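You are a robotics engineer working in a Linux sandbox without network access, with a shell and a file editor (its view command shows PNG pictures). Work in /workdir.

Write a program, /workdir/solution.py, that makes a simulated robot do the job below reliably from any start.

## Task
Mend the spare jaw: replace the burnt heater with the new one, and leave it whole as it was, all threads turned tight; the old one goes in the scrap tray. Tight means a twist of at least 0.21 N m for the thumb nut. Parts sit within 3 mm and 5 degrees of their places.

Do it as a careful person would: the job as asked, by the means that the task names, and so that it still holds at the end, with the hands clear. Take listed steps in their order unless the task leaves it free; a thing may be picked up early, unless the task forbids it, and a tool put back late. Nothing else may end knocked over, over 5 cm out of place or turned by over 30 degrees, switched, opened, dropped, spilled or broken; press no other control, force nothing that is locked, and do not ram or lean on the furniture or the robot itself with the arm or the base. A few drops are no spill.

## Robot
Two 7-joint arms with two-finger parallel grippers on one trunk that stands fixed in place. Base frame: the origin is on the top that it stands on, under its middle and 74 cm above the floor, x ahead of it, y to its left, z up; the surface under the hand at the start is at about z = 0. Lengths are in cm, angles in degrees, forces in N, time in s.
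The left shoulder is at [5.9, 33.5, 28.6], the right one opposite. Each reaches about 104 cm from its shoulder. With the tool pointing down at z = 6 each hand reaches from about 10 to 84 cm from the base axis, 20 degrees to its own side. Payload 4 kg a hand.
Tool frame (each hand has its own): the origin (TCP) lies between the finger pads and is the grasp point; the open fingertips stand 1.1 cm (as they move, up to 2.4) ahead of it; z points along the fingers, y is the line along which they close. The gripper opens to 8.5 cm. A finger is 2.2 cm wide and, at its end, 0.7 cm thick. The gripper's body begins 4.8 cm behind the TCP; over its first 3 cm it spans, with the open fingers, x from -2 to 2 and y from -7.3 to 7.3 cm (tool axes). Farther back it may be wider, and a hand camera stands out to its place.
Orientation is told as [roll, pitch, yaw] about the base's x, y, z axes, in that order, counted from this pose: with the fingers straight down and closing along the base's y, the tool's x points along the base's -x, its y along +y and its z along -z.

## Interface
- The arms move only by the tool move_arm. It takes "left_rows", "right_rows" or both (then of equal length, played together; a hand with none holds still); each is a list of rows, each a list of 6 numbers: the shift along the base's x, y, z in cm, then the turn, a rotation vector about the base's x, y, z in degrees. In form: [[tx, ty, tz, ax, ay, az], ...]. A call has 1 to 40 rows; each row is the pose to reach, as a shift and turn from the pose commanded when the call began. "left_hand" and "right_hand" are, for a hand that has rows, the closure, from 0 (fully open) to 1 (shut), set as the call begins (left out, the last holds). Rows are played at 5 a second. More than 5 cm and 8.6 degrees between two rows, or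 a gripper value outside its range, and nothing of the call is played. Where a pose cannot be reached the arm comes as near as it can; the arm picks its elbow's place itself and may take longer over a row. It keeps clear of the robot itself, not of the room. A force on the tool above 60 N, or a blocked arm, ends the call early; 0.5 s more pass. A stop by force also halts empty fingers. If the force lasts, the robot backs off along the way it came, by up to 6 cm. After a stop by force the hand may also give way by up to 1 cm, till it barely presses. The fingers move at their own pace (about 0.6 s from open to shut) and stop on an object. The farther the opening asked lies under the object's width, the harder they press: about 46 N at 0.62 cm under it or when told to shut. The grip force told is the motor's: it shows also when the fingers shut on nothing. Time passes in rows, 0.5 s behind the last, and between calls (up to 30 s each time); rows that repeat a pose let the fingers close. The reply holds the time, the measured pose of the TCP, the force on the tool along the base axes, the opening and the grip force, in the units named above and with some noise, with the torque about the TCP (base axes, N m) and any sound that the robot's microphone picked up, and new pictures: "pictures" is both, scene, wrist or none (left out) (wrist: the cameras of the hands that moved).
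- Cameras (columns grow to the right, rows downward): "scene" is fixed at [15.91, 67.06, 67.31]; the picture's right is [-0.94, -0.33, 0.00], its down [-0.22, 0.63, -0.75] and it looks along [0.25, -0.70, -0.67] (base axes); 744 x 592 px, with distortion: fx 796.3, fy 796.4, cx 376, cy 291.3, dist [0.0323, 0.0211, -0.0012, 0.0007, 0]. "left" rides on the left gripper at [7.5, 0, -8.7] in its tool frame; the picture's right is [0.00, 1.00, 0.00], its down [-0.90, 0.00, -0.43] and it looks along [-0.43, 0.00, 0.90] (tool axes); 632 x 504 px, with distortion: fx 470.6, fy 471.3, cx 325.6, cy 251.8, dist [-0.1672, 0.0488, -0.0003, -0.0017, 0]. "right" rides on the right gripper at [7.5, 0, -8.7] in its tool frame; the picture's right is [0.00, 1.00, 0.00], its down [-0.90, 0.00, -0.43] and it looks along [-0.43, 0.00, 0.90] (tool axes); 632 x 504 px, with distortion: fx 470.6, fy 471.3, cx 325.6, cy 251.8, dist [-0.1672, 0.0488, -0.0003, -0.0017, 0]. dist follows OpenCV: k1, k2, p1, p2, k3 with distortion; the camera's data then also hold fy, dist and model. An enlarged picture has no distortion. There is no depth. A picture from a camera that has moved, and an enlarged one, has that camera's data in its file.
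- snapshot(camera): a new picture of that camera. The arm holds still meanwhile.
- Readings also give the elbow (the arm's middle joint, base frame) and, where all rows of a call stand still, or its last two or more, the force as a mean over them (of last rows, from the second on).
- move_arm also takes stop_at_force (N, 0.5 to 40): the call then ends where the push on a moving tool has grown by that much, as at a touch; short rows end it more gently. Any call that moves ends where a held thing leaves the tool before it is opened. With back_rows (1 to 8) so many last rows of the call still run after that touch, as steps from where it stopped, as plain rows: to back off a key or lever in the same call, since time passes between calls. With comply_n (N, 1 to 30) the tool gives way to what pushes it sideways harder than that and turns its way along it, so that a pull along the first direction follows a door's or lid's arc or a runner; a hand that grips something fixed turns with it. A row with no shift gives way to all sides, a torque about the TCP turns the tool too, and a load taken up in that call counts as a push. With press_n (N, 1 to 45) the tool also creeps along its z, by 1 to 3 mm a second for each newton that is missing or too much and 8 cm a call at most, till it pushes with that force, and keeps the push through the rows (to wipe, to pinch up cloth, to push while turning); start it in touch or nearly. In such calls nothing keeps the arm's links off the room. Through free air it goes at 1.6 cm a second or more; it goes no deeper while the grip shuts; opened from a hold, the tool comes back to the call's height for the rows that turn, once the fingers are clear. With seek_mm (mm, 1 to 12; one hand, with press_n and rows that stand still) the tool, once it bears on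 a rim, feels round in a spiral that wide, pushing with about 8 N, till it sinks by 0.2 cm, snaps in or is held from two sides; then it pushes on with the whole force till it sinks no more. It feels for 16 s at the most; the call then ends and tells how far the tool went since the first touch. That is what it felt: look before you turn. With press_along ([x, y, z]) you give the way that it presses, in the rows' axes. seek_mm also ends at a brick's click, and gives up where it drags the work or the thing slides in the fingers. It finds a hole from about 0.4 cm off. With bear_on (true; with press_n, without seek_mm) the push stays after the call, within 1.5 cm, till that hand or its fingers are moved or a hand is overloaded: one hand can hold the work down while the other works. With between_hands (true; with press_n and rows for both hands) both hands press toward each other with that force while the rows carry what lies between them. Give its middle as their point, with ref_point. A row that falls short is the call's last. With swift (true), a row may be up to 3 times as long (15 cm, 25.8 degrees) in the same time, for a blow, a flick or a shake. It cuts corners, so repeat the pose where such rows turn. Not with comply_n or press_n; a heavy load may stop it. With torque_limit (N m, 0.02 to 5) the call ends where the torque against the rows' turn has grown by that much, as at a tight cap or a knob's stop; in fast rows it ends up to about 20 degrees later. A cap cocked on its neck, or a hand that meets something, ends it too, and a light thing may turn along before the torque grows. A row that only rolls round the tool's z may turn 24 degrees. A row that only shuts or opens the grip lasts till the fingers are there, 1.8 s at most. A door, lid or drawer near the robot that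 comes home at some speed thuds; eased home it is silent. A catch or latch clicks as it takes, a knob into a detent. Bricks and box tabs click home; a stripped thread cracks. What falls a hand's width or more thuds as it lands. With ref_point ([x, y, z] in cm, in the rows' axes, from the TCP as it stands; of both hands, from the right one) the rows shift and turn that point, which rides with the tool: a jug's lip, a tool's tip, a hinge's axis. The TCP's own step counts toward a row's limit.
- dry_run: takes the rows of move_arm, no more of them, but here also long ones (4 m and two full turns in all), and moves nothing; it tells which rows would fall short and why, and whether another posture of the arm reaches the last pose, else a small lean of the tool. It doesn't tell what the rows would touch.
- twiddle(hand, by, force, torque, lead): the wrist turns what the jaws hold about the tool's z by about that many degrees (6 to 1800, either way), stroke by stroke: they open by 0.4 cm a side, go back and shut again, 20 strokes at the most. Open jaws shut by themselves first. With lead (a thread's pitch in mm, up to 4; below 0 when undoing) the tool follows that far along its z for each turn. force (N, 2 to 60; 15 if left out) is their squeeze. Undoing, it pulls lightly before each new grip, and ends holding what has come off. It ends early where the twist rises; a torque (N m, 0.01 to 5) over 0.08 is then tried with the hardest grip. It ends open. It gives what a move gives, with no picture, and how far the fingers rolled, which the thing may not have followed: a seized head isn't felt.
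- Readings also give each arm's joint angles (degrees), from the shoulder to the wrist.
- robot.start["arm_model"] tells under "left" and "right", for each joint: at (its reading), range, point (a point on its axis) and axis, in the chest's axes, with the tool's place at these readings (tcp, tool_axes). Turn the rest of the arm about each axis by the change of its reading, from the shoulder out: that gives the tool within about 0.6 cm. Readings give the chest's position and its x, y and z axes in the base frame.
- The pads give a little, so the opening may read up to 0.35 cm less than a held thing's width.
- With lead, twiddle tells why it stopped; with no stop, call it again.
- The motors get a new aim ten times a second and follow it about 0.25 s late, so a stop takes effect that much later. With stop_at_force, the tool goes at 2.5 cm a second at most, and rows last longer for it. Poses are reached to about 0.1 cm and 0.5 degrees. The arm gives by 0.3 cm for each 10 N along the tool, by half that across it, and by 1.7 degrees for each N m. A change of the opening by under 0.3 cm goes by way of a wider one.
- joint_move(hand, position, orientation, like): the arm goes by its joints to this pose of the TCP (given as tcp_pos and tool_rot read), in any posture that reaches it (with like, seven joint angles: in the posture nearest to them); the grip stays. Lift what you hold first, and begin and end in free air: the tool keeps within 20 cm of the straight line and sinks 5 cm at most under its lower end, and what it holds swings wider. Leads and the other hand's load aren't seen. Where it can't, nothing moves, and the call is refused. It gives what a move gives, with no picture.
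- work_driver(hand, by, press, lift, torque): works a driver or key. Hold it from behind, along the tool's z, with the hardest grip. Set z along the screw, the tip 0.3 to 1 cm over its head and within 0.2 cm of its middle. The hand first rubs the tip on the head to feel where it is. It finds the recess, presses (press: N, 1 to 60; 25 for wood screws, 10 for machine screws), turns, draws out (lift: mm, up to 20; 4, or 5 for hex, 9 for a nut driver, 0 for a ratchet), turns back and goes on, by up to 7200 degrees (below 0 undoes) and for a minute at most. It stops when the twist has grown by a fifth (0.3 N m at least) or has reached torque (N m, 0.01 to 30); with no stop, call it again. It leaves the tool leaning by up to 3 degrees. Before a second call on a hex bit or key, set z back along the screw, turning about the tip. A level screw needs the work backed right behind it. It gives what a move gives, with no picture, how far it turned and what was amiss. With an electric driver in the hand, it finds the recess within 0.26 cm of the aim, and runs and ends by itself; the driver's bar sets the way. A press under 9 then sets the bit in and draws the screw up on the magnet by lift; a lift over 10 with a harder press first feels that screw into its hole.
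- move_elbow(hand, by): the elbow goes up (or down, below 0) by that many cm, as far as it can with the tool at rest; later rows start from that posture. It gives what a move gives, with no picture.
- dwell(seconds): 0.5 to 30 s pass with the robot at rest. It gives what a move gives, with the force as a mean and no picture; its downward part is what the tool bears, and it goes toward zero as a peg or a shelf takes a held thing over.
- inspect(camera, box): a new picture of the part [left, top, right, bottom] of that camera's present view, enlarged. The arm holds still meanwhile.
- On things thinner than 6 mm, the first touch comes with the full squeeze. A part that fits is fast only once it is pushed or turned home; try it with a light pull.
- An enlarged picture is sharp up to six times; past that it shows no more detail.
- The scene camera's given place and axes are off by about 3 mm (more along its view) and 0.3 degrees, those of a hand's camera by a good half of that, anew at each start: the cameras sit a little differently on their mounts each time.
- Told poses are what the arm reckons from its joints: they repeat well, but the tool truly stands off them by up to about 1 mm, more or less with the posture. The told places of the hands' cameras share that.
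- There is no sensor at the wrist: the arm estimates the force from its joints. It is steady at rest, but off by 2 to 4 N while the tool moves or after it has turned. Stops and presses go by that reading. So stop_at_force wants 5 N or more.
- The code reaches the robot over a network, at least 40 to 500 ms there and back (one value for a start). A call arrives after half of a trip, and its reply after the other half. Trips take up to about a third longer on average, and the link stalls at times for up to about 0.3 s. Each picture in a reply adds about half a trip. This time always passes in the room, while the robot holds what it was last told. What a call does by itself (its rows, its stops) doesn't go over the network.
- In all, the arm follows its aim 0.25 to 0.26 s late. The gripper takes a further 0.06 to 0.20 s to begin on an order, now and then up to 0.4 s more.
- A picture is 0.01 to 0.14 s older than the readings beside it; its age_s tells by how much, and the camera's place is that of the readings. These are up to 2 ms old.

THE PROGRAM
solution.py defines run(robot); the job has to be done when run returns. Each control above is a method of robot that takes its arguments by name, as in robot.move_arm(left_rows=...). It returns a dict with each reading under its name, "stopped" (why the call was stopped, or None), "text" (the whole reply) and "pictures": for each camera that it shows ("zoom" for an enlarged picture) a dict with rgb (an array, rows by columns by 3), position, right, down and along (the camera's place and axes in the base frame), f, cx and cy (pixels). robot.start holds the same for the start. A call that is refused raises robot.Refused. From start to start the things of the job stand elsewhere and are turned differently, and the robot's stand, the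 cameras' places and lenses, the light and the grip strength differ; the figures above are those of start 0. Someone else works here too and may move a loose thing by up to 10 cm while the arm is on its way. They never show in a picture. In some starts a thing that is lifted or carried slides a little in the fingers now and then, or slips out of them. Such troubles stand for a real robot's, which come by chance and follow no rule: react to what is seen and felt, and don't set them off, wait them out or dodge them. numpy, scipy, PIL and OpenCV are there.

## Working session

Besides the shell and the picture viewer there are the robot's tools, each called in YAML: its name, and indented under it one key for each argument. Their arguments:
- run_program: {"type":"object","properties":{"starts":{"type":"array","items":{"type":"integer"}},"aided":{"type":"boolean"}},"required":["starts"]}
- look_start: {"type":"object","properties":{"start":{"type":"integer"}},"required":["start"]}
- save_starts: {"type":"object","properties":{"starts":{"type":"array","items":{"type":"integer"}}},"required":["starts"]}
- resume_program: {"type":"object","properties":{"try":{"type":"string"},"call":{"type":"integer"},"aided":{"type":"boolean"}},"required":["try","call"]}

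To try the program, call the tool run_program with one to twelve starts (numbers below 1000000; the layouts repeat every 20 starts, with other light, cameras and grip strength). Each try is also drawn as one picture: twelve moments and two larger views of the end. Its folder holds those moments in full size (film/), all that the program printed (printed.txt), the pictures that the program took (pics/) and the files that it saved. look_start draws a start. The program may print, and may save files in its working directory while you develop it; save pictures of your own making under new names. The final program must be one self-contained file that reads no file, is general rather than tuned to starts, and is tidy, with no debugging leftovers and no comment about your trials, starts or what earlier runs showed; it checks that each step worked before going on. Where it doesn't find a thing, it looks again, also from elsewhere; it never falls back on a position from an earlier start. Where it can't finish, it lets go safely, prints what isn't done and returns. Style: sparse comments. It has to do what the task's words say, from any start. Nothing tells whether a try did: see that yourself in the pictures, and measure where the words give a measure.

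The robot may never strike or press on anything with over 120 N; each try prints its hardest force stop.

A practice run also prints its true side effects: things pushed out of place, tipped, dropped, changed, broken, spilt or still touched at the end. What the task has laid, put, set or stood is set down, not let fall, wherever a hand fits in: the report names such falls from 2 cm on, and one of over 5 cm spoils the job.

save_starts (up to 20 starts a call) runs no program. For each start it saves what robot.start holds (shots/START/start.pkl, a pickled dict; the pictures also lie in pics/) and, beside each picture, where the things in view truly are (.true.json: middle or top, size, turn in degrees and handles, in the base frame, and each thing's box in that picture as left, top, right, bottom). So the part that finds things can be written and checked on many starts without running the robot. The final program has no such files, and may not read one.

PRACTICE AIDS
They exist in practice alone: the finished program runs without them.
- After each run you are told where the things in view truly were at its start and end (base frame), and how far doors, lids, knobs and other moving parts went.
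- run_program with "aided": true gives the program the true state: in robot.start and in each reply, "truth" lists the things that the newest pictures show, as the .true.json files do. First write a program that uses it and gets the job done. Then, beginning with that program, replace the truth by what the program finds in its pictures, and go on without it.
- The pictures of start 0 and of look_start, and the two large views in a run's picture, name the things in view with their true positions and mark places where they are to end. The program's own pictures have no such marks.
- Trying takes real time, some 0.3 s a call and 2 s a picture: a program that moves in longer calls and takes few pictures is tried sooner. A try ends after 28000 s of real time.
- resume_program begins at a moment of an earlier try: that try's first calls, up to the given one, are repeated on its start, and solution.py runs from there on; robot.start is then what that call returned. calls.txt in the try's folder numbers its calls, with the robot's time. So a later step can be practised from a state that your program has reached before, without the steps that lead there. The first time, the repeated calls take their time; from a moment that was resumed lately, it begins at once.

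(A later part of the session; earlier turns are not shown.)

```bash
cd /workdir && cat src/head.py src/kin.py src/view.py src/edges.py src/things.py
```

```text
"""Replace the burnt heater of the spare sealing jaw.

Lengths are in cm and angles in degrees, in the robot's base frame. What stands flat on the bench
has a place (x, y, yaw). A part or a hand has a pose (x, y, z, yaw, pitch); at pitch 0 a part is
the right way up and a hand points down.
"""
from copy import copy
from dataclasses import dataclass, replace
from functools import partial
from itertools import chain, islice, product
from operator import itemgetter

import cv2
import numpy as np
from scipy import ndimage
from scipy.optimize import least_squares
from scipy.spatial.distance import cdist
from scipy.spatial.transform import Rotation

UP = np.array([0.0, 0.0, 1.0])
DOWN = np.diag([-1.0, 1.0, -1.0])


class Mishap(Exception):
    """A step did not go as it should."""


def sin(angle):
    return np.sin(np.radians(angle))


def cos(angle):
    return np.cos(np.radians(angle))


def unit(vectors):
    return vectors / (np.linalg.norm(vectors, axis=-1, keepdims=True) + 1e-12)


def turn(vector):
    return Rotation.from_rotvec(vector, degrees=True).as_matrix()


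def turn_between(a, b):
    return Rotation.from_matrix(b @ np.swapaxes(a, -1, -2)).as_rotvec(degrees=True)


def axes(yaw, pitch=0.0, roll=0.0):
    angles = np.stack(np.broadcast_arrays(roll, pitch, yaw), -1)
    return Rotation.from_euler("xyz", angles.reshape(-1, 3), degrees=True).as_matrix().reshape(*angles.shape, 3)


def tool_axes(yaw, pitch):
    return axes(yaw, pitch) @ DOWN


def wrap(angle, period=360.0):
    return (angle + period / 2) % period - period / 2


def ramp(values, low, high):
    return np.clip((values - low) / (high - low), 0, 1)


def at_height(poses, z):
    poses = np.array(poses, float)
    poses[..., 2] = z
    return poses


def turned(poses, yaw, pitch=0.0):
    return poses + np.multiply.outer(yaw, [0, 0, 0, 1, 0]) + np.multiply.outer(pitch, [0, 0, 0, 0, 1])


def pose_at(places, z, pitch=0.0):
    places = np.asarray(places, float)
    return turned(np.concatenate([at_height(places, z), 0 * places[..., :2]], -1), places[..., 2], pitch)


def frame(place, z=0.0):
    return axes(place[2]), at_height(place, z)


class Joints:
    """The joints of one arm. All methods work on batches of postures."""

    def __init__(self, model, start):
        chest, origin = np.array(start["chest axes"]), np.array(start["chest position"])
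        self.zero = np.array(model["at"])
        self.limits = np.array(model["range"])
        self.axes = np.array(model["axis"]) @ chest
        self.axes /= np.linalg.norm(self.axes, axis=1, keepdims=True)
        self.points = np.array(model["point"] + [model["tcp"]]) @ chest + origin
        self.tool = Rotation.from_matrix((np.array(model["tool_axes"]) @ chest).T).as_matrix()
        self.skew = np.cross(np.eye(3), self.axes[:, None])

    def frames(self, q):
        angles = np.radians(q - self.zero)[:, :, None, None]
        turns = np.eye(3) + np.sin(angles) * self.skew + (1 - np.cos(angles)) * (self.skew @ self.skew)
        rot = np.tile(np.eye(3), (len(q), 1, 1))
        points, axes = [np.tile(self.points[0], (len(q), 1))], []
        for i in range(7):
            axes.append(rot @ self.axes[i])
            rot = rot @ turns[:, i]
            points.append(points[-1] + rot @ (self.points[i + 1] - self.points[i]))
        return np.stack(points, 1), np.stack(axes, 1), rot @ self.tool

    def step(self, q, pos, rot, free=np.ones(7)):
        """One least-motion step towards a pose; also gives how far off the pose was."""
        points, axes, now = self.frames(q)
        lever = np.cross(axes, points[:, 7:] - points[:, :7]) / 30
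        jac = np.concatenate([lever, axes], 2) * free[:, None]
        error = np.hstack([(pos - points[:, 7]) / 30, np.radians(turn_between(now, rot))])
        gram = np.swapaxes(jac, 1, 2) @ jac + 1e-4 * np.eye(6)
        move = np.degrees(jac @ np.linalg.solve(gram, error[..., None]))[..., 0]
        move /= np.maximum(1, np.abs(move).max(1, keepdims=True) / 25)
        return q + move, 30 * np.linalg.norm(error, axis=1)


class View:
    """A picture with its camera. `mount` corrects the camera's told place and axes."""

    def __init__(self, picture, mount=None, opening=None):
        self.rgb = np.asarray(picture["rgb"], np.float32)[..., :3]
        self.smooth = cv2.GaussianBlur(self.rgb, (0, 0), 0.8)
        self.opening, self.tool = opening, None
        self.size = np.array(self.rgb.shape[1::-1])
        self.told_position = np.array(picture["position"], float)
        told = np.array([picture["right"], picture["down"], picture["along"]])
        self.told_axes = Rotation.from_matrix(told).as_matrix()
        self.focal = np.array([picture["f"], picture.get("fy", picture["f"])])
        self.centre = np.array([picture["cx"], picture["cy"]])
        self.dist = picture.get("dist", np.zeros(5))
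        self.set_mount(np.zeros(6) if mount is None else mount)
        self.sort_colours()

    def sort_colours(self):
        """Rate each pixel, from 0 to 1, as lit, green table top, red, surely bare, and yellow."""
        red, green, blue = np.log(self.smooth + 6).transpose(2, 0, 1)
        tint = np.stack([green - red, green - blue, green])
        greenish = (tint[0] > 0.15) & (tint[1] > 0) & (tint[1] < 0.4)
        usual = np.median(tint[:, greenish], 1) if greenish.mean() > 0.02 else np.array([0.32, 0.2, 4.7])
        over_red, over_blue, light = tint - usual[:, None, None].astype(np.float32)
        self.lit = ramp(light, -1.1, -0.8)
        self.table = ramp(over_red, -0.22, -0.14) * ramp(-np.abs(over_blue), -0.3, -0.2)
        self.red = ramp(-over_red, 0.6, 0.75) * ramp(-over_blue, -0.1, 0.05)
        self.bare = np.maximum(self.table * ramp(over_red, -0.12, -0.06) * ramp(light, -0.45, -0.3), self.red)
        self.yellow = ramp(over_blue, 0.4, 0.6) * ramp(-over_red, 0.3, 0.4)

    def set_mount(self, mount):
        self.position = self.told_position + mount[:3] @ self.told_axes
        self.axes = turn(mount[3:]) @ self.told_axes

    def project(self, points):
        local = (points - self.position) @ self.axes.T
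        depth = np.maximum(local[..., 2], 1e-3)
        x, y = local[..., 0] / depth, local[..., 1] / depth
        k1, k2, p1, p2, k3 = self.dist
        r2 = np.minimum(x * x + y * y, 2.0)
        gain = 1 + r2 * (k1 + r2 * (k2 + r2 * k3))
        u = x * gain + 2 * p1 * x * y + p2 * (r2 + 2 * x * x)
        v = y * gain + 2 * p2 * x * y + p1 * (r2 + 2 * y * y)
        return np.clip(np.stack([u, v], -1) * self.focal + self.centre, -1e4, 1e4)

    def sample(self, image, pixels, outside=0.0):
        """Values of an image at a 2-D array of pixels."""
        return cv2.remap(image, pixels.astype(np.float32), None, cv2.INTER_LINEAR,
                         borderMode=cv2.BORDER_CONSTANT, borderValue=(outside,) * 3)

    def sees(self, points):
        """Which points lie in the picture and not behind the fingers."""
        pixels = self.project(points)
        inside = ((pixels > 4) & (pixels < self.size - 5)).all(-1)
        if self.opening is None:
            return inside
        side, low = np.moveaxis((pixels - self.centre) / self.focal, -1, 0)
        beyond = np.abs(side) - 0.039 * self.opening
        return inside & ~((beyond > -0.01) & (low > 0.07) & (beyond < 0.12 + 1.2 * (low - 0.07)))


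@dataclass
class Edges:
    """Points on a thing's edges in its own frame, with the way that the edges run.

    Level outlines run anticlockwise. `sign` tells whether the picture gets redder (1) or less
    red (-1) outwards; 0 is any change.
    """
    points: np.ndarray
    tangents: np.ndarray
    sign: np.ndarray

    def __add__(self, other):
        return Edges(*(np.concatenate([a, b]) for a, b in zip(vars(self).values(), vars(other).values())))

    def only(self, keep):
        return Edges(self.points[keep], self.tangents[keep], self.sign[keep])

    def facing(self, eye):
        """How far the eye stands outside each point of a level outline."""
        return ((eye - self.points) * np.cross(self.tangents, UP)).sum(1)

    def in_view(self, view, rot, origin):
        """The points in the base frame, their pixels, and the direction across the edge in the picture."""
        points = self.points @ rot.T + origin
        pixels = view.project(points)
        along = view.project(points + 0.01 * self.tangents @ rot.T) - pixels
        return points, pixels, unit(along[:, ::-1] * [-1, 1])


def lines(starts, ends, step=0.2, sign=0, least=8):
    points, tangents = [], []
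    for start, end in zip(np.array(starts, float), np.array(ends, float)):
        length = np.linalg.norm(end - start)
        trim = min(0.2, length / 8)
        run = np.linspace(trim, length - trim, int(max(least, (length - 2 * trim) / step)))[:, None]
        points.append(start + run * unit(end - start))
        tangents.append(0 * run + unit(end - start))
    return Edges(np.vstack(points), np.vstack(tangents), np.full(sum(map(len, points)), sign))


def corners(half_x, half_y, z, centre=(0, 0)):
    return np.array([[1, 1, 0], [-1, 1, 0], [-1, -1, 0], [1, -1, 0]]) * [half_x, half_y, 0] + [*centre, z]


def loop(points, step=0.2, sign=0):
    return lines(points, np.roll(points, -1, 0), step, sign)


def circle(radius, z, centre=(0, 0), count=48):
    spokes = axes(np.linspace(0, 360, count, endpoint=False))
    return Edges(spokes[..., 0] * radius + [*centre, z], spokes[..., 1], np.zeros(count, int))


def hidden(points, eye, boxes):
    """Which points have one of the boxes (low corner, high corner) between them and the eye."""
    ray = eye - points
    ray = np.where(np.abs(ray) < 1e-9, 1e-9, ray)
    result = np.zeros(len(points), bool)
    for box in boxes:
        a, b = (np.array(box)[:, None] - points) / ray
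        enter, leave = np.minimum(a, b).max(1), np.maximum(a, b).min(1)
        result |= (enter < leave) & (leave > 0) & (enter < 1)
    return result


def match_edges(view, edges, rot, origin, reach):
    """For each edge point in sight, the nearby pixel on a picture edge that runs the same way."""
    points, pixels, normals = edges.in_view(view, rot, origin)
    steps = np.arange(-reach - 1, reach + 1.1, 0.5)
    profile = view.sample(view.smooth, pixels[:, None] + normals[:, None] * steps[:, None])
    slope = profile[:, 2:] - profile[:, :-2]
    signed = edges.sign[:, None] * (slope[..., 0] - slope[..., 1])
    strength = np.where(edges.sign[:, None] == 0, np.linalg.norm(slope, axis=2), signed)
    steps = steps[1:-1]
    peaks = (strength[:, 1:-1] >= strength[:, 2:]) & (strength[:, 1:-1] > strength[:, :-2])
    rating = peaks * np.sqrt(np.maximum(strength[:, 1:-1], 0)) * np.exp(-0.5 * (steps[1:-1] / reach) ** 2)
    best, rows = rating.argmax(1) + 1, np.arange(len(points))
    before, peak, after = (strength[rows, best + k] for k in (-1, 0, 1))
    offset = steps[best] + 0.25 * (before - after) / np.minimum(before - 2 * peak + after, -1e-6)
    seen = view.sees(points)
    weight = np.where(rating.max(1) > 0, np.clip((peak - 2) / 6, 0, 1), 0)
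    return edges.points[seen], (pixels + normals * offset[:, None])[seen], normals[seen], weight[seen]


def fit_edges(targets, guess, spread, reaches, tolerance=1.0):
    """Adjust some values till the edges of each target (view, shape, place) meet those of its picture.

    `place(values, view)` gives the shape's pose. Returns the values and the share of edge points that fit.
    """
    values = guess = np.array(guess, float)

    def misses(values, matches):
        parts = []
        for (view, _, place), (points, pixels, normals, _) in zip(targets, matches):
            rot, origin = place(values, view)
            parts.append(((view.project(points @ rot.T + origin) - pixels) * normals).sum(1))
        return np.concatenate(parts)

    for reach in reaches:
        matches = []
        for view, shape, place in targets:
            rot, origin = place(values, view)
            matches.append(match_edges(view, shape((view.position - origin) @ rot), rot, origin, reach))
        weight = np.concatenate([match[3] for match in matches])
        if len(weight) < 12:
            return values, 0.0

        def cost(values):
            miss = misses(values, matches) * 4 / reach
            return np.r_[weight * np.sign(miss) * np.sqrt(np.log1p(miss ** 2)), (values - guess) / spread]

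        values = least_squares(cost, values, x_scale=spread, max_nfev=15).x
    return values, float(np.mean(weight * (np.abs(misses(values, matches)) < tolerance)))


STUD = 6.2
STUD_TOP = 8.3
PLATE_HALF = (11.5, 5.24)
TRAY_HALF = (8.0, 5.5)
TRAY_FLOOR = 0.5


@dataclass(eq=False)
class Kind:
    """A sort of loose part. Its frame has the origin in its middle and x along its length.

    `seat` is the height of its middle on the jaw, `bite` how far over its underside the fingers end,
    `marks` are the holes, seams and ribs on its faces, `pitches` and `rolls` the ways in which it may lie.
    It has a `top` if it matters which way up it is. `blur` is how far one picture may mistake its height.
    """
    name: str
    half: tuple
    seat: float
    bite: float
    opening: float
    marks: Edges
    pitches: tuple
    rolls: tuple = (0,)
    top: bool = False
    hub: tuple = ()
    dark: bool = False
    blur: float = 0.15

    @property
    def round(self):
        return self.half[0] == self.half[1]

    def rest(self, pitch=0.0):
        """How high its middle is over its lowest point."""
        return self.half[0] * np.abs(sin(pitch)) + self.half[2] * np.abs(cos(pitch))

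    def on_edge(self):
        """The same part rolled on to its narrow side, to be held by its top and its underside."""
        half_x, half_y, half_z = self.half
        return replace(self, half=(half_x, half_z, half_y), opening=2 * half_z + 1.6, top=False, hub=())

    def rim(self, half_x, half_y, z):
        return circle(half_x, z) if self.round else loop(corners(half_x, half_y, z), 0.3)

    def face(self, eye):
        """The edges that show best from above."""
        rim = self.rim(*self.half)
        if not (self.round or self.top):
            rim.points[(np.abs(rim.tangents[:, 0]) < 0.5) & (rim.facing(eye) > 0.5), 2] *= -1
        return rim + self.marks.only(self.marks.points[:, 2] == self.half[2])

    def outline(self, eye):
        """All the edges that can be seen from the eye."""
        half_x, half_y, top = self.half
        radius, neck = self.hub or (0, -top)
        blocks = [(half_x, half_y, neck, top)] + [(radius, radius, -top, neck)] * bool(self.hub)
        edges = self.marks
        for half_x, half_y, low, high in blocks:
            sides = unit(np.cross(eye, UP)) * [[half_x], [-half_x]] if self.round else corners(half_x, half_y, 0)
            edges += self.rim(half_x, half_y, low) + self.rim(half_x, half_y, high)
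            edges += lines(at_height(sides, low), at_height(sides, high))
        x, y, z = (edges.points + np.multiply.outer([0.1, 0.3, 0.6, 1.0, 1.5], unit(eye - edges.points))).T
        behind = np.zeros(len(x), bool)
        for half_x, half_y, low, high in blocks:
            beside = np.hypot(x, y) - half_x if self.round else np.maximum(np.abs(x) - half_x, np.abs(y) - half_y)
            behind |= (np.max([beside, low - z, z - high], 0) < -0.02).any(1)
        return edges.only(~behind)


def bore(radius, half_height, x=0.0):
    return circle(radius, half_height, (x, 0), 28) + circle(radius, -half_height, (x, 0), 28)


RIBS = lines(*[[(x, y, 1.0) for y in (-1.12, -0.48, -0.08, 0.48, 1.12)] for x in (-4.6, 4.6)], step=0.6)
BAR_MARKS = bore(0.45, 0.9, STUD) + bore(0.45, 0.9, -STUD) + RIBS + loop(corners(4.7, 0.88, -0.9), 0.3)
SEAMS = loop(corners(0.8, 0.76, 3.7)[:, ::-1]) + loop(corners(0.8, 0.76, -3.7)[:, ::-1])
LEANS = tuple(range(-56, 57, 8))

NUT = Kind("thumb nut", (1.47, 1.47, 0.8), 8.2, 0.2, 4.2, bore(0.43, 0.8), (0, 25, 55, 90, 125, 155, 180),
           top=True, hub=(0.9, -0.2))
SLEEVE = Kind("spacer sleeve", (1.05, 1.05, 0.8), 6.6, 0.45, 3.6, bore(0.47, 0.8), (0, 25, 55, 90))
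BAR = Kind("crimp bar", (7.5, 1.5, 0.9), 4.9, 0.25, 4.4, BAR_MARKS, (*LEANS, 90), (0, 45, -45, 90), top=True)
BAR_ON_EDGE = BAR.on_edge()
HEATER = Kind("new heater", (4.5, 0.76, 0.8), 4.3, 0.55, 3.0, SEAMS, LEANS, (0, 45), blur=0.3)
BURNT = replace(HEATER, name="burnt heater", bite=0.6, dark=True)

JAW_BLOCKS = [((-8.25, -2.45, 0), (8.25, 2.45, 3.9)), ((-2.7, 2.5, 0), (2.7, 4.7, 3.0)),
              ((-7.7, -1.7, 4), (7.7, 1.7, 6.1)),
              ((-STUD - 1.6, -1.6, 5), (-STUD + 1.6, 1.6, 9.1)), ((STUD - 1.6, -1.6, 5), (STUD + 1.6, 1.6, 9.1))]


def jaw_edges(eye):
    """The fixed edges of the jaw: its red plate, the label on it and the brass body."""
    plate = loop(corners(*PLATE_HALF, 0.74, (0, 0.24)), sign=-1)
    plate.points[plate.facing(eye) > 0, 2] = 0
    body = loop(corners(8.29, 2.51, 4.0), sign=1)
    edges = plate + loop(corners(7.53, 0.715, 0.79, (0, -3.92)), sign=1) + body.only(body.facing(eye) < 0)
    return edges.only(~hidden(edges.points, eye, JAW_BLOCKS))


def fingertip_edges(_):
    """The front and inner edges of the open fingertips, in the tool's frame."""
    ends = np.array([[(0.86, 4.355, 1.1), (-0.9, 4.28, 1.1)], [(0.86, 4.955, 1.1), (0.7, 4.28, 1.1)]])
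    return lines(*ends, least=24) + lines(*ends * [1, -1, 1], least=24)
```

```bash
cd /workdir && cat src/find.py src/room.py src/plan.py
```

```text
def search(view, evidence, z, half, centre, radius, cell, band, is_round=False):
    """Where a level rectangle or disc of high evidence, with low evidence round it, best fits.

    Gives (score, x, y, yaw) for each fair fit, the best first; a perfect one scores 1.
    """
    span = np.arange(-radius - half[0] - band[1], radius + half[0] + band[1], cell)
    x, y = np.meshgrid(span + centre[0], span + centre[1])
    points = np.stack([x, y, np.full_like(x, z)], -1)
    plan = view.sample(evidence, view.project(points)) * view.sees(points)
    count = int((np.hypot(*half) + band[1]) / cell) + 1
    u, v = np.meshgrid(*[np.arange(-count, count + 1) * cell] * 2)
    best, best_yaw = np.full(x.shape, -1.0), np.zeros(x.shape)
    for yaw in [0] if is_round else range(0, 180, 5):
        local = np.stack([u, v], -1) @ axes(yaw)[:2, :2]
        depth = np.hypot(u, v) - half[0] if is_round else (np.abs(local) - half).max(-1)
        inside, outside = depth < 0, (depth > band[0]) & (depth < band[1])
        kernel = (inside / inside.sum() - outside / outside.sum()) / 2
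        score = cv2.filter2D(plan.astype(np.float32), -1, kernel, borderType=cv2.BORDER_CONSTANT)
        best_yaw[score > best] = yaw
        best = np.maximum(best, score)
    best[np.hypot(x - centre[0], y - centre[1]) > radius] = -1
    peaks = np.argwhere((best == ndimage.maximum_filter(best, int(3 / cell))) & (best > 0.3))
    return sorted(((best[i, j], x[i, j], y[i, j], best_yaw[i, j]) for i, j in peaks), reverse=True)


def snap(view, shape, guess, z, span, swing):
    """The place near a guess at which the shape lies on the most edges."""
    shifts = np.stack(np.meshgrid(*[np.linspace(-span, span, 21)] * 2, [0]), -1).reshape(-1, 1, 3)
    best = (-1.0, guess)
    for yaw in guess[2] + np.arange(-swing, swing + 0.1):
        rot, origin = frame([*guess[:2], yaw], z)
        points, _, across = shape((view.position - origin) @ rot).in_view(view, rot, origin)
        pixels = view.project(points + shifts)
        slope = view.sample(view.smooth, pixels + across) - view.sample(view.smooth, pixels - across)
        strength = np.linalg.norm(slope, axis=2)
        score = (strength / (strength + 20) * view.sees(points + shifts)).mean(1)
        best = max(best, (score.max(), np.r_[guess[:2] + shifts[score.argmax(), 0, :2], yaw]), key=lambda b: b[0])
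    return best[1]


def find_jaw(views, centre=(40, 0), radius=55):
    fits = [(None, 0.6)]
    for view in views:
        for score, *guess in search(view, view.red - view.table, 0.8, PLATE_HALF, centre, radius, 0.4, (0.4, 2.0))[:1]:
            for flip in (0, 180) if score > 0.45 else ():
                start = snap(view, jaw_edges, guess + UP * flip, 0.0, 1.0, 4)
                target = (view, jaw_edges, lambda values, _: frame(values))
                fits.append(fit_edges([target], start, np.array([1, 1, 3]), (8, 4, 2)))
    return max(fits, key=lambda fit: fit[1])[0]


def find_tray(views, centre=(40, 0), radius=55):
    found, cell = [(0.6,)], 0.2 if radius < 20 else 0.4
    for view in views:
        found += search(view, view.yellow - view.table, 2.6, TRAY_HALF, centre, radius, cell, (0.2, 2.0))
    return np.array(max(found)[1:]) if len(max(found)) > 1 else None


def calibrate(views, jaw):
    """Fit the jaw's place and the camera's mount to views of the jaw taken with open fingers."""

    def placed(pose):
        def place(values, view):
            view.set_mount(values[3:])
            return pose or frame(values[:3])
        return place

    targets = [(view, jaw_edges, placed(None)) for view in views]
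    spread = np.array([1, 1, 3] + [0.2] * 6)
    values, _ = fit_edges(targets, np.r_[jaw, np.zeros(6)], spread, (8, 4, 2))
    for view in views:
        unmasked = copy(view)
        unmasked.opening = None
        targets.append((unmasked, fingertip_edges, placed(view.tool)))
    values, quality = fit_edges(targets, values, spread, (8, 4, 2, 2))
    return values[:3], values[3:], quality


def part_candidates(view, kind, centre, radius):
    """Patches on the bench that have about the size of the part."""
    evidence = (1 - 2 * view.table) * (1 if kind.dark else view.lit)
    cell = 0.1 if kind.round and radius < 20 else 0.2
    return search(view, evidence, 2 * kind.rest(), kind.half[:2], centre, radius, cell, (0.3, 1.1), kind.round)


def fit_part(view, kind, guess, z, span=0.6):
    """The place of an upright part near a guess, and how well it fits."""
    start = snap(view, kind.face, np.array(guess, float), z, span, 0 if kind.round else 4)
    spread = np.array([0.3, 0.3, 0.01 if kind.round else 3])
    place, quality = fit_edges([(view, kind.face, lambda values, _: frame(values, z))], start, spread, (3, 2, 2), 1.5)
    rot, origin = frame(place, z)
    in_sight = view.sees(kind.face(UP * 100).points @ rot.T + origin).mean()
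    return place, quality * min(1.0, in_sight / 0.9)


def fit_held(view, kind, rot, origin):
    """How an upright part lies off its expected pose: (along, across, up, pitch, yaw) in its frame, and the fit."""
    start = snap(view, kind.face, at_height(origin, np.degrees(np.arctan2(rot[1, 0], rot[0, 0]))), origin[2], 0.5, 0)

    def place(values, _):
        return rot @ turn([0, values[3], values[4]]), origin + rot @ values[:3]

    guess = np.r_[(at_height(start, origin[2]) - origin) @ rot, 0, 0]
    spread = np.array([0.3, 0.1, 0.1, 1.0, 0.01 if kind.round else 0.5])
    return fit_edges([(view, kind.face, place)], guess, spread, (6, 3, 2), 1.5)


def edge_maps(view):
    """For eight directions, how well an edge across that direction stands out near each pixel."""
    down, right = np.gradient(view.smooth, axis=(0, 1))
    slopes = np.array([np.linalg.norm(right * cos(a) + down * sin(a), axis=2) for a in np.arange(8) * 22.5])
    steepest = slopes.max(0)
    maps = (slopes > 0.93 * steepest) * ramp(steepest, 1.5, 8).astype(np.float32)
    maps = [cv2.GaussianBlur(cv2.dilate(layer, np.ones((3, 3))), (0, 0), 1.8) for layer in maps]
    return np.array([layer - 0.7 * cv2.GaussianBlur(layer, (0, 0), 8) for layer in maps])


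def edge_scores(view, maps, kind, rot, origins):
    """How much of the part's outline would lie on edges of the picture, at each of these origins."""
    middle = origins.mean(0)
    edges = kind.outline((view.position - middle) @ rot)
    points, _, across = edges.only(slice(None, None, len(edges.sign) // 32 + 1)).in_view(view, rot, middle)
    way = np.rint(np.degrees(np.arctan2(across[:, 1], across[:, 0])) / 22.5).astype(int) % 8
    pixels = np.clip(view.project(points + (origins - middle)[:, None]) + 0.5, 0, view.size - 1).astype(int)
    return maps[way, pixels[..., 1], pixels[..., 0]].mean(1)


def rough_poses(views, kind, centre, radius, gap, cell=0.3):
    """Poses in which the part would be borne, cover no bare bench and lie on edges in all views, the best first."""
    span = np.arange(-radius, radius, cell)
    grid = np.stack(np.meshgrid(span + centre[0], span + centre[1], np.arange(0.2, 10, cell), indexing="ij"), -1)
    points, gaps = grid.reshape(len(span), -1, 3), gap(grid)
    seen = [view.sees(points) for view in views]
    ground = [view.bare if kind is NUT else np.maximum(view.bare, view.yellow) for view in views]
    bare = sum(view.sample(image, view.project(points)) * s for view, image, s in zip(views, ground, seen))
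    solid = (bare < np.minimum(sum(seen) - 1.2, 1.3)).reshape(gaps.shape) & (gaps > 0.05)
    cells = np.argwhere(solid & (np.indices(solid.shape).sum(0) % 2 < 1 + kind.round))
    drop = np.minimum(gaps, grid[..., 2])[tuple(cells.T)]
    solid = np.pad(solid, 30, constant_values=((1, 1), (1, 1), (0, 1)))
    probes = np.vstack([np.eye(3), -np.eye(3)]) * (np.array(kind.half) - 0.35) / cell
    maps, found = [edge_maps(view) for view in views], []
    for pitch, roll in product(kind.pitches, kind.rolls):
        borne = cells[drop < kind.rest(pitch) + 0.9 + 0.6 * bool(roll)]
        for yaw in range(0, 180, 6) if not kind.round else range(0, 360, 20) if pitch % 180 else [0]:
            rot, spots = axes(yaw, pitch, roll), borne
            for probe in np.rint(probes @ rot.T).astype(int):
                spots = spots[solid[tuple((spots + 30 + probe).T)]]
            origins, scores = grid[tuple(spots.T)], np.zeros(len(spots))
            for view, layers, keep in zip(views, maps, (800, 200, 40, 30)) if len(spots) else ():
                scores += edge_scores(view, layers, kind, rot, origins)
                best = np.argsort(-scores)[:keep]
                origins, scores = origins[best], scores[best]
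            found += [(score, (*origin, yaw, pitch, roll)) for score, origin in zip(scores, origins)]
    return np.array([pose for _, pose in sorted(found, reverse=True)])


def rib_evidence(views, rot, origin):
    """What the bar's ribs say to a pose: from 1 if they show on its top to -1 if they show on its underside."""
    strip = np.stack(np.meshgrid(np.arange(-4, 4.1, 0.5), np.arange(-0.75, 0.8, 0.1), [0]), -1)[:, :, 0]
    shown, due = {1: 0.0, -1: 0.0}, False
    for view, side in product(views, shown):
        points = (strip + UP * side) @ rot.T + origin
        if side * unit(view.position - origin) @ rot[:, 2] > 0.2 and view.sees(points).mean() > 0.7:
            shade = np.log(view.sample(view.rgb, view.project(points)).mean((1, 2)) + 6)
            shown[side] = max(shown[side], ramp(abs(np.fft.rfft(shade)[4]) / 8, 0.06, 0.16))
            due |= side > 0
    return shown[1] - shown[-1] - 0.5 * due * (1 - shown[1])


def yellow_evidence(views, origin):
    """What its colour says to a place of a nut: from 0 if the pictures are yellow there to -1 if not."""
    points = origin + np.array([list(product((-0.6, 0, 0.6), repeat=3))])
    return ramp(np.mean([view.sample(view.yellow, view.project(points)) for view in views]), 0.15, 0.4) - 1


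def locate(views, kind, centre, radius, gap, hunches):
    """Search for a part that may lie in any way. `gap` tells how far points are from known things.

    Gives the hunches and the likeliest other poses, each fitted, with its roll added and with how well it fits.
    """
    targets = [(view, kind.outline, lambda values, _: (axes(*values[3:]), values[:3])) for view in views]
    spread = np.array([0.4, 0.4, 0.4, 10, 10, 0.01 if kind.round else 10])
    poses, guesses = rough_poses(views, kind, centre, radius, gap), [np.r_[hunch, 0] for hunch in hunches]
    while len(poses) and len(guesses) < 36:
        ways_up = [poses[0], poses[0] * [1, 1, 1, 1, 1, -1] + [0, 0, 0, 0, 180, 0]][:1 + (kind is BAR)]
        guesses += [pose + [0, 0, 0, 0, 0, roll] for pose in ways_up for roll in (0, -18, 18)[:1 if kind.round else 3]]
        spines = axes(*poses[:, 3:].T)[..., 2 if kind.round else 0]
        alike = (np.abs(spines @ spines[0]) > cos(14)) & (poses[:, 5] == poses[0, 5])
        poses = poses[~alike | (cdist(poses[:1, :3], poses[:, :3])[0] > 0.9)]
    for guess in guesses:
        fit, quality = fit_edges(targets, guess, spread, (6, 4, 2), 1.2)
        if kind is BAR:
            quality += 0.12 * rib_evidence(views, axes(*fit[3:]), fit[:3])
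        if kind is NUT:
            quality += 0.25 * yellow_evidence(views, fit[:3])
        yield fit, quality
@dataclass
class Box:
    """An upright box that stands on the bench."""
    place: np.ndarray
    half: tuple
    top: float

    def __post_init__(self):
        self.rot, self.origin = frame(self.place)

    def distance(self, points):
        beyond = np.abs((points - self.origin) @ self.rot) - [*self.half, self.top]
        return np.linalg.norm(np.maximum(beyond, 0), axis=-1)


def boxes_at(place, blocks):
    return [Box(place + axes(place[2]) @ [x, y, 0], half, top) for x, y, *half, top in blocks]


def jaw_boxes(place):
    """The plate, the brass body and the terminal block."""
    return boxes_at(place, [(0, 0.24, *PLATE_HALF, 0.8), (0, 0, 8.3, 2.5, 4.0), (0, 3.6, 2.7, 1.1, 3.0)])


def tray_boxes(place):
    x, y = np.array(TRAY_HALF) - 0.2
    walls = [(side * x, 0, 0.2, y, 3.0) for side in (-1, 1)] + [(0, side * y, x, 0.2, 3.0) for side in (-1, 1)]
    return boxes_at(place, [(0, 0, x, y, TRAY_FLOOR), *walls])


def part_box(kind, pose):
    return Box(pose[[0, 1, 3]], (kind.rest(pose[4] + 90), kind.half[1]), pose[2] + kind.rest(pose[4]))


class Room:
    """What stands round the arms: boxes for known things, and a height map for the rest.

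    The map starts high and is carved down wherever a picture shows bare bench.
    """
    CORNER = np.array([-25.0, -70.0, 0.0])
    UNSEEN = 30

    def __init__(self):
        self.cells = np.moveaxis(np.mgrid[:130, :141, :1], 0, -1)[:, :, 0] + self.CORNER
        self.height = np.full(self.cells.shape[:2], self.UNSEEN)
        self.things = {"mast": [Box(np.array([-1.8, 0, 0]), (9.5, 2.9), 11.5), Box(np.zeros(3), (4.6, 4.6), 7.0)]}
        self.back, self.wall = np.zeros(3), np.inf
        self.field = None

    def note(self, owner, boxes):
        self.things[owner] = boxes
        self.field = None

    def carve(self, view):
        bare = cv2.erode(view.table, np.ones((3, 3), np.uint8))
        for level in range(0, self.UNSEEN, 2):
            points = self.cells + UP * level
            free = (view.sample(bare, view.project(points)) > 0.8) & view.sees(points)
            self.height[free] = np.minimum(self.height[free], level)
        self.field = None

    def put_wall(self, back):
        """Take a wall to stand where the bench ends in this direction."""
        self.back, self.wall = back, np.percentile(self.cells[self.height == 0] @ back, 99.5) - 3

    def gap_to_things(self, points, without=()):
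        boxes = chain(*(boxes for owner, boxes in self.things.items() if owner not in without))
        return np.min([box.distance(points) for box in boxes], 0)

    def is_open(self, points):
        """Which points are over or beside bare bench or a known thing, and not on some large unknown one."""
        near = ndimage.binary_dilation((self.height <= 2) | (self.gap_to_things(self.cells) < 1), np.ones((3, 3)))
        cells = np.clip(np.rint(points - self.CORNER).astype(int)[..., :2], 0, np.array(near.shape) - 1)
        return near[cells[..., 0], cells[..., 1]]

    def gaps(self, points, fingers, floor, spared):
        """How far each point is from everything.

        Points of the fingers may come near the bench, the spared things and whatever is lower than their floor.
        """
        if self.field is None:
            height = ndimage.grey_opening(np.where(self.gap_to_things(self.cells) < 2.0, 0, self.height), 3)
            height[height <= 2] = -1
            self.field = ndimage.distance_transform_edt(np.arange(self.UNSEEN + 15) > height[..., None])
        gaps = ndimage.map_coordinates(self.field, np.moveaxis(points - self.CORNER, -1, 0), order=1, mode="nearest")
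        gaps = np.minimum(gaps, self.wall - points @ self.back)
        for owner, boxes in self.things.items():
            for box in boxes:
                rows = points[..., 2].min(1) < box.top + 6
                exempt = fingers & ((floor[rows, None] > box.top) | (owner in spared))
                gaps[rows] = np.where(exempt, gaps[rows], np.minimum(gaps[rows], box.distance(points[rows])))
        return np.where(fingers, gaps, np.minimum(gaps, points[..., 2]))

    def spots(self, part, near, yaws, length):
        """Places on bare bench for a part, with the free width round each."""
        breadth = part.kind.half[1]
        bare = ndimage.grey_opening(self.height, 2) == 0
        free = np.minimum(ndimage.distance_transform_edt(bare), self.gap_to_things(self.cells, [part]))
        cells = self.cells[::2, ::2].reshape(-1, 3)
        cells = cells[np.linalg.norm(cells[:, :2] - near, axis=1) < 32]
        places = np.vstack([at_height(cells, yaw) for yaw in yaws])
        along = np.stack([cos(places[:, 2]), sin(places[:, 2])])
        spine = places[:, :2].T[..., None] + along[..., None] * np.linspace(-1, 1, 7) * max(length - breadth, 0)
        width = ndimage.map_coordinates(free, spine - self.CORNER[:2, None, None], order=1).min(1) - breadth
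        return places[width > 2.5], width[width > 2.5]


TIP = 2.35
CARRY = 12.4
HIGH = 38.0
WIDE = 8.6
CAMERA = np.array([7.5, 0.0, -8.8])
PARKED = np.array([0.0, -20.0, 0.0, 75.0, 0.0, 60.0, 90.0])
POLE = np.c_[np.linspace([-0.5, 0, 13], [-22, 0, 92], 20), np.full(20, 3.0)]
SPHERES = [2, 10, 5, 8]
LEAST_GAP = np.repeat([0.0, -0.15, 0.5, 0.5], SPHERES)
WANTED_GAP = np.repeat([1.6, 0.8, 3.5, 3.5], SPHERES)


def hand_spheres(opening, load):
    """Spheres (x, y, z, radius) in the tool's frame: the two ends of the load, the fingers and the body."""
    finger = [(x, 0.35, TIP - 0.4, 0.4) for x in (-0.7, 0.7)] + [(x, 0.7, 0.3, 0.75) for x in (-0.4, 0.4)]
    finger += [(0, 1.2, -1.5, 1.5)]
    fingers = [(x, side * (opening / 2 + y), z, radius) for x, y, z, radius in finger for side in (-1, 1)]
    body = [(0, y, -6.8, 2.4) for y in (-5, 0, 5)] + [(-0.8, 0, -11, 4.6), (7.5, 0, -10.8, 3.0)]
    return np.array([(*end, 0.8) for end in load] + fingers + body)


def link_centres(points):
    return np.concatenate([points[:, 2:7], (points[:, [2, 3, 5]] + points[:, [3, 4, 6]]) / 2], 1)


@dataclass
class Plan:
    """A route of hand poses. With a posture, the arm swings into it first."""
    cost: float
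    arm: "Arm"
    posture: np.ndarray
    route: np.ndarray
    index: int


class Planner:
    """Picks, out of many routes, those that one arm can follow with room to spare."""

    def __init__(self, joints, other, sign, room):
        self.joints, self.sign, self.room = joints, sign, room
        self.shoulder = joints.points[0, :2]
        self.failures = []
        parked = other.frames(PARKED[None])[0]
        bases = [(*arm.points[0, :2], z, 6.0) for arm in (joints, other) for z in (4, 12, 20, 28)]
        self.body = np.vstack([POLE, bases, np.c_[link_centres(parked)[0], np.full(8, 6.0)], [*parked[0, 7], 10.0]])

    def azimuth(self, poses):
        away = poses[..., :2] - self.shoulder
        return np.degrees(np.arctan2(away[..., 1], away[..., 0]))

    def off_middle(self, poses):
        """How far the hand is turned from the middle of its wrist's range."""
        return poses[..., 3] - self.azimuth(poses) - 180

    def unwind(self, routes):
        """Shift the yaws by full turns into the wrist's range; a turn on the spot keeps its size and sense."""
        routes = np.array(routes, float)
        shifts = wrap(self.off_middle(routes)) - self.off_middle(routes)
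        for i in range(1, routes.shape[1]):
            on_the_spot = (routes[:, i, :2] == routes[:, i - 1, :2]).all(1)
            shifts[on_the_spot, i] = shifts[on_the_spot, i - 1]
        routes[..., 3] += shifts
        return routes

    def ready(self, poses):
        """High poses in front of the robot, from which these poses can be approached."""
        reach = np.clip(np.linalg.norm(poses[:, :2] - self.shoulder, axis=1), 32, 46)
        azimuth = np.clip(self.azimuth(poses), -55, 55)
        place = self.shoulder + reach[:, None] * np.c_[cos(azimuth), sin(azimuth)]
        return pose_at(np.c_[place, poses[:, 3]], HIGH)

    def postures(self, poses, swivel):
        q = np.tile([0.0, 30, 0, 90, 0, 60, 0], (len(poses), 1))
        q[:, 0], q[:, 6] = -self.sign * self.azimuth(poses), -self.sign * self.off_middle(poses)
        rot = tool_axes(poses[:, 3], poses[:, 4])
        for share in np.minimum(np.arange(12) / 6, 1):
            q[:, 2] = swivel * share
            q, _ = self.joints.step(q, poses[:, :3], rot, np.array([1.0, 1, 0, 1, 1, 1, 1]))
        return q

    def clearance(self, q, tcp, rot, hands, spared):
        """The gap round each sphere of the hand and the arm. The load counts only when it is over the jaw's height."""
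        centres = tcp[:, None] + hands[..., :3] @ np.swapaxes(rot, 1, 2)
        centres = np.concatenate([centres, link_centres(self.joints.frames(q)[0])], 1)
        floor = tcp[:, 2] + TIP * rot[:, 2, 2] - 1.1 * np.abs(rot[:, 2, 0])
        to_room = self.room.gaps(centres, LEAST_GAP <= 0, floor, spared)
        to_body = cdist(centres.reshape(-1, 3), self.body[:, :3]) - self.body[:, 3]
        gaps = np.minimum(to_room, to_body.min(1).reshape(len(q), -1)) - np.r_[hands[0, :, 3], [5.0] * SPHERES[-1]]
        gaps[:, :2][centres[:, :2, 2] < 9.5] = np.inf
        return gaps

    def risks(self, q, routes, hands, spared):
        """Follow each route from its posture; rate how near it comes to things and to the joints' ends."""
        low, high = self.joints.limits.T
        gaps, margin = np.full((len(q), sum(SPHERES)), np.inf), np.full(len(q), np.inf)
        alive, q = np.arange(len(q)), q.copy()
        for leg in range(routes.shape[1] - 1):
            change = routes[:, leg + 1] - routes[:, leg]
            count = int(np.ceil((np.abs(change[alive]) / [5, 5, 5, 20, 10]).max(initial=0)))
            for share in np.linspace(0, 1, count + 1)[1:]:
                if not len(alive):
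                    break
                poses = routes[alive, leg] + change[alive] * share
                tcp, rot, now = poses[:, :3], tool_axes(poses[:, 3], poses[:, 4]), q[alive]
                for _ in range(3):
                    now, error = self.joints.step(now, tcp, rot)
                q[alive] = now
                slack = np.minimum(now - low, high - now) - [0, 0, 0, 0, 0, 0, 8]
                margin[alive] = np.minimum(margin[alive], np.where(error < 0.3, slack.min(1), -1))
                gaps[alive] = np.minimum(gaps[alive], self.clearance(now, tcp, rot, hands[alive], spared))
                alive = alive[(margin[alive] > 3) & (gaps[alive] > LEAST_GAP).all(1)]
        risk = 2.5 * np.maximum(WANTED_GAP - gaps, 0).sum(1) + 0.5 * np.maximum(20 - margin, 0) + np.abs(q[:, 2]) / 15
        return np.where(np.isin(np.arange(len(q)), alive), risk, np.inf)

    def choose(self, arm, routes, costs, hands, spared, thorough):
        """The best plans for these routes, from where the arm is or, with an empty hand, from a fresh posture.

        The cheapest routes are tried first, till one is good enough. A thorough search tries all, from all postures.
        """
        routes = self.unwind(routes)
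        for pose in self.failures:
            costs = costs + 15 * (np.abs(wrap(routes - pose)) < [1, 1, 1, 20, 8]).all(2).any(1)
        ready, now = self.ready(routes[:, 0]), np.tile(arm.pose, (len(routes), 1))
        entries = [(swivel, ready, ready, 6 + abs(swivel) / 10) for swivel in (0, -40, 40) if thorough or not arm.load]
        if not arm.parked:
            entries.append((np.nan, now, at_height(now, max(arm.pose[2], CARRY)), 0))
        swivels = np.repeat([entry[0] for entry in entries], len(routes))
        paths = np.vstack([np.concatenate([np.stack(entry[1:3], 1), routes], 1) for entry in entries])
        effort = np.abs(np.diff(paths, axis=1)) @ [0.03, 0.03, 0.03, 0.012, 0]
        effort = effort.sum(1) + (np.abs(self.off_middle(paths[:, 2:])).max(1) / 105) ** 4
        effort += np.concatenate([costs + entry[3] for entry in entries])

        order, plans, size = np.argsort(effort)[:5000], [], 5000 if thorough else 32
        while len(order) and not (plans and plans[0].cost < effort[order[0]] + 3 + size / 32):
            batch, order, size = order[:size], order[size:], 2 * size
            fresh = ~np.isnan(swivels[batch])
            q = np.tile(arm.joints, (len(batch), 1))
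            if fresh.any():
                q[fresh] = self.postures(paths[batch[fresh], 0], swivels[batch[fresh]])
            risks = self.risks(q, paths[batch], hands[batch % len(routes)], spared)
            plans += [Plan(effort[i] + risk, arm, posture if anew else None, paths[i, 2:], i % len(routes))
                      for i, risk, posture, anew in zip(batch, risks, q, fresh) if np.isfinite(risk)]
            plans.sort(key=lambda plan: plan.cost)
        return plans
```

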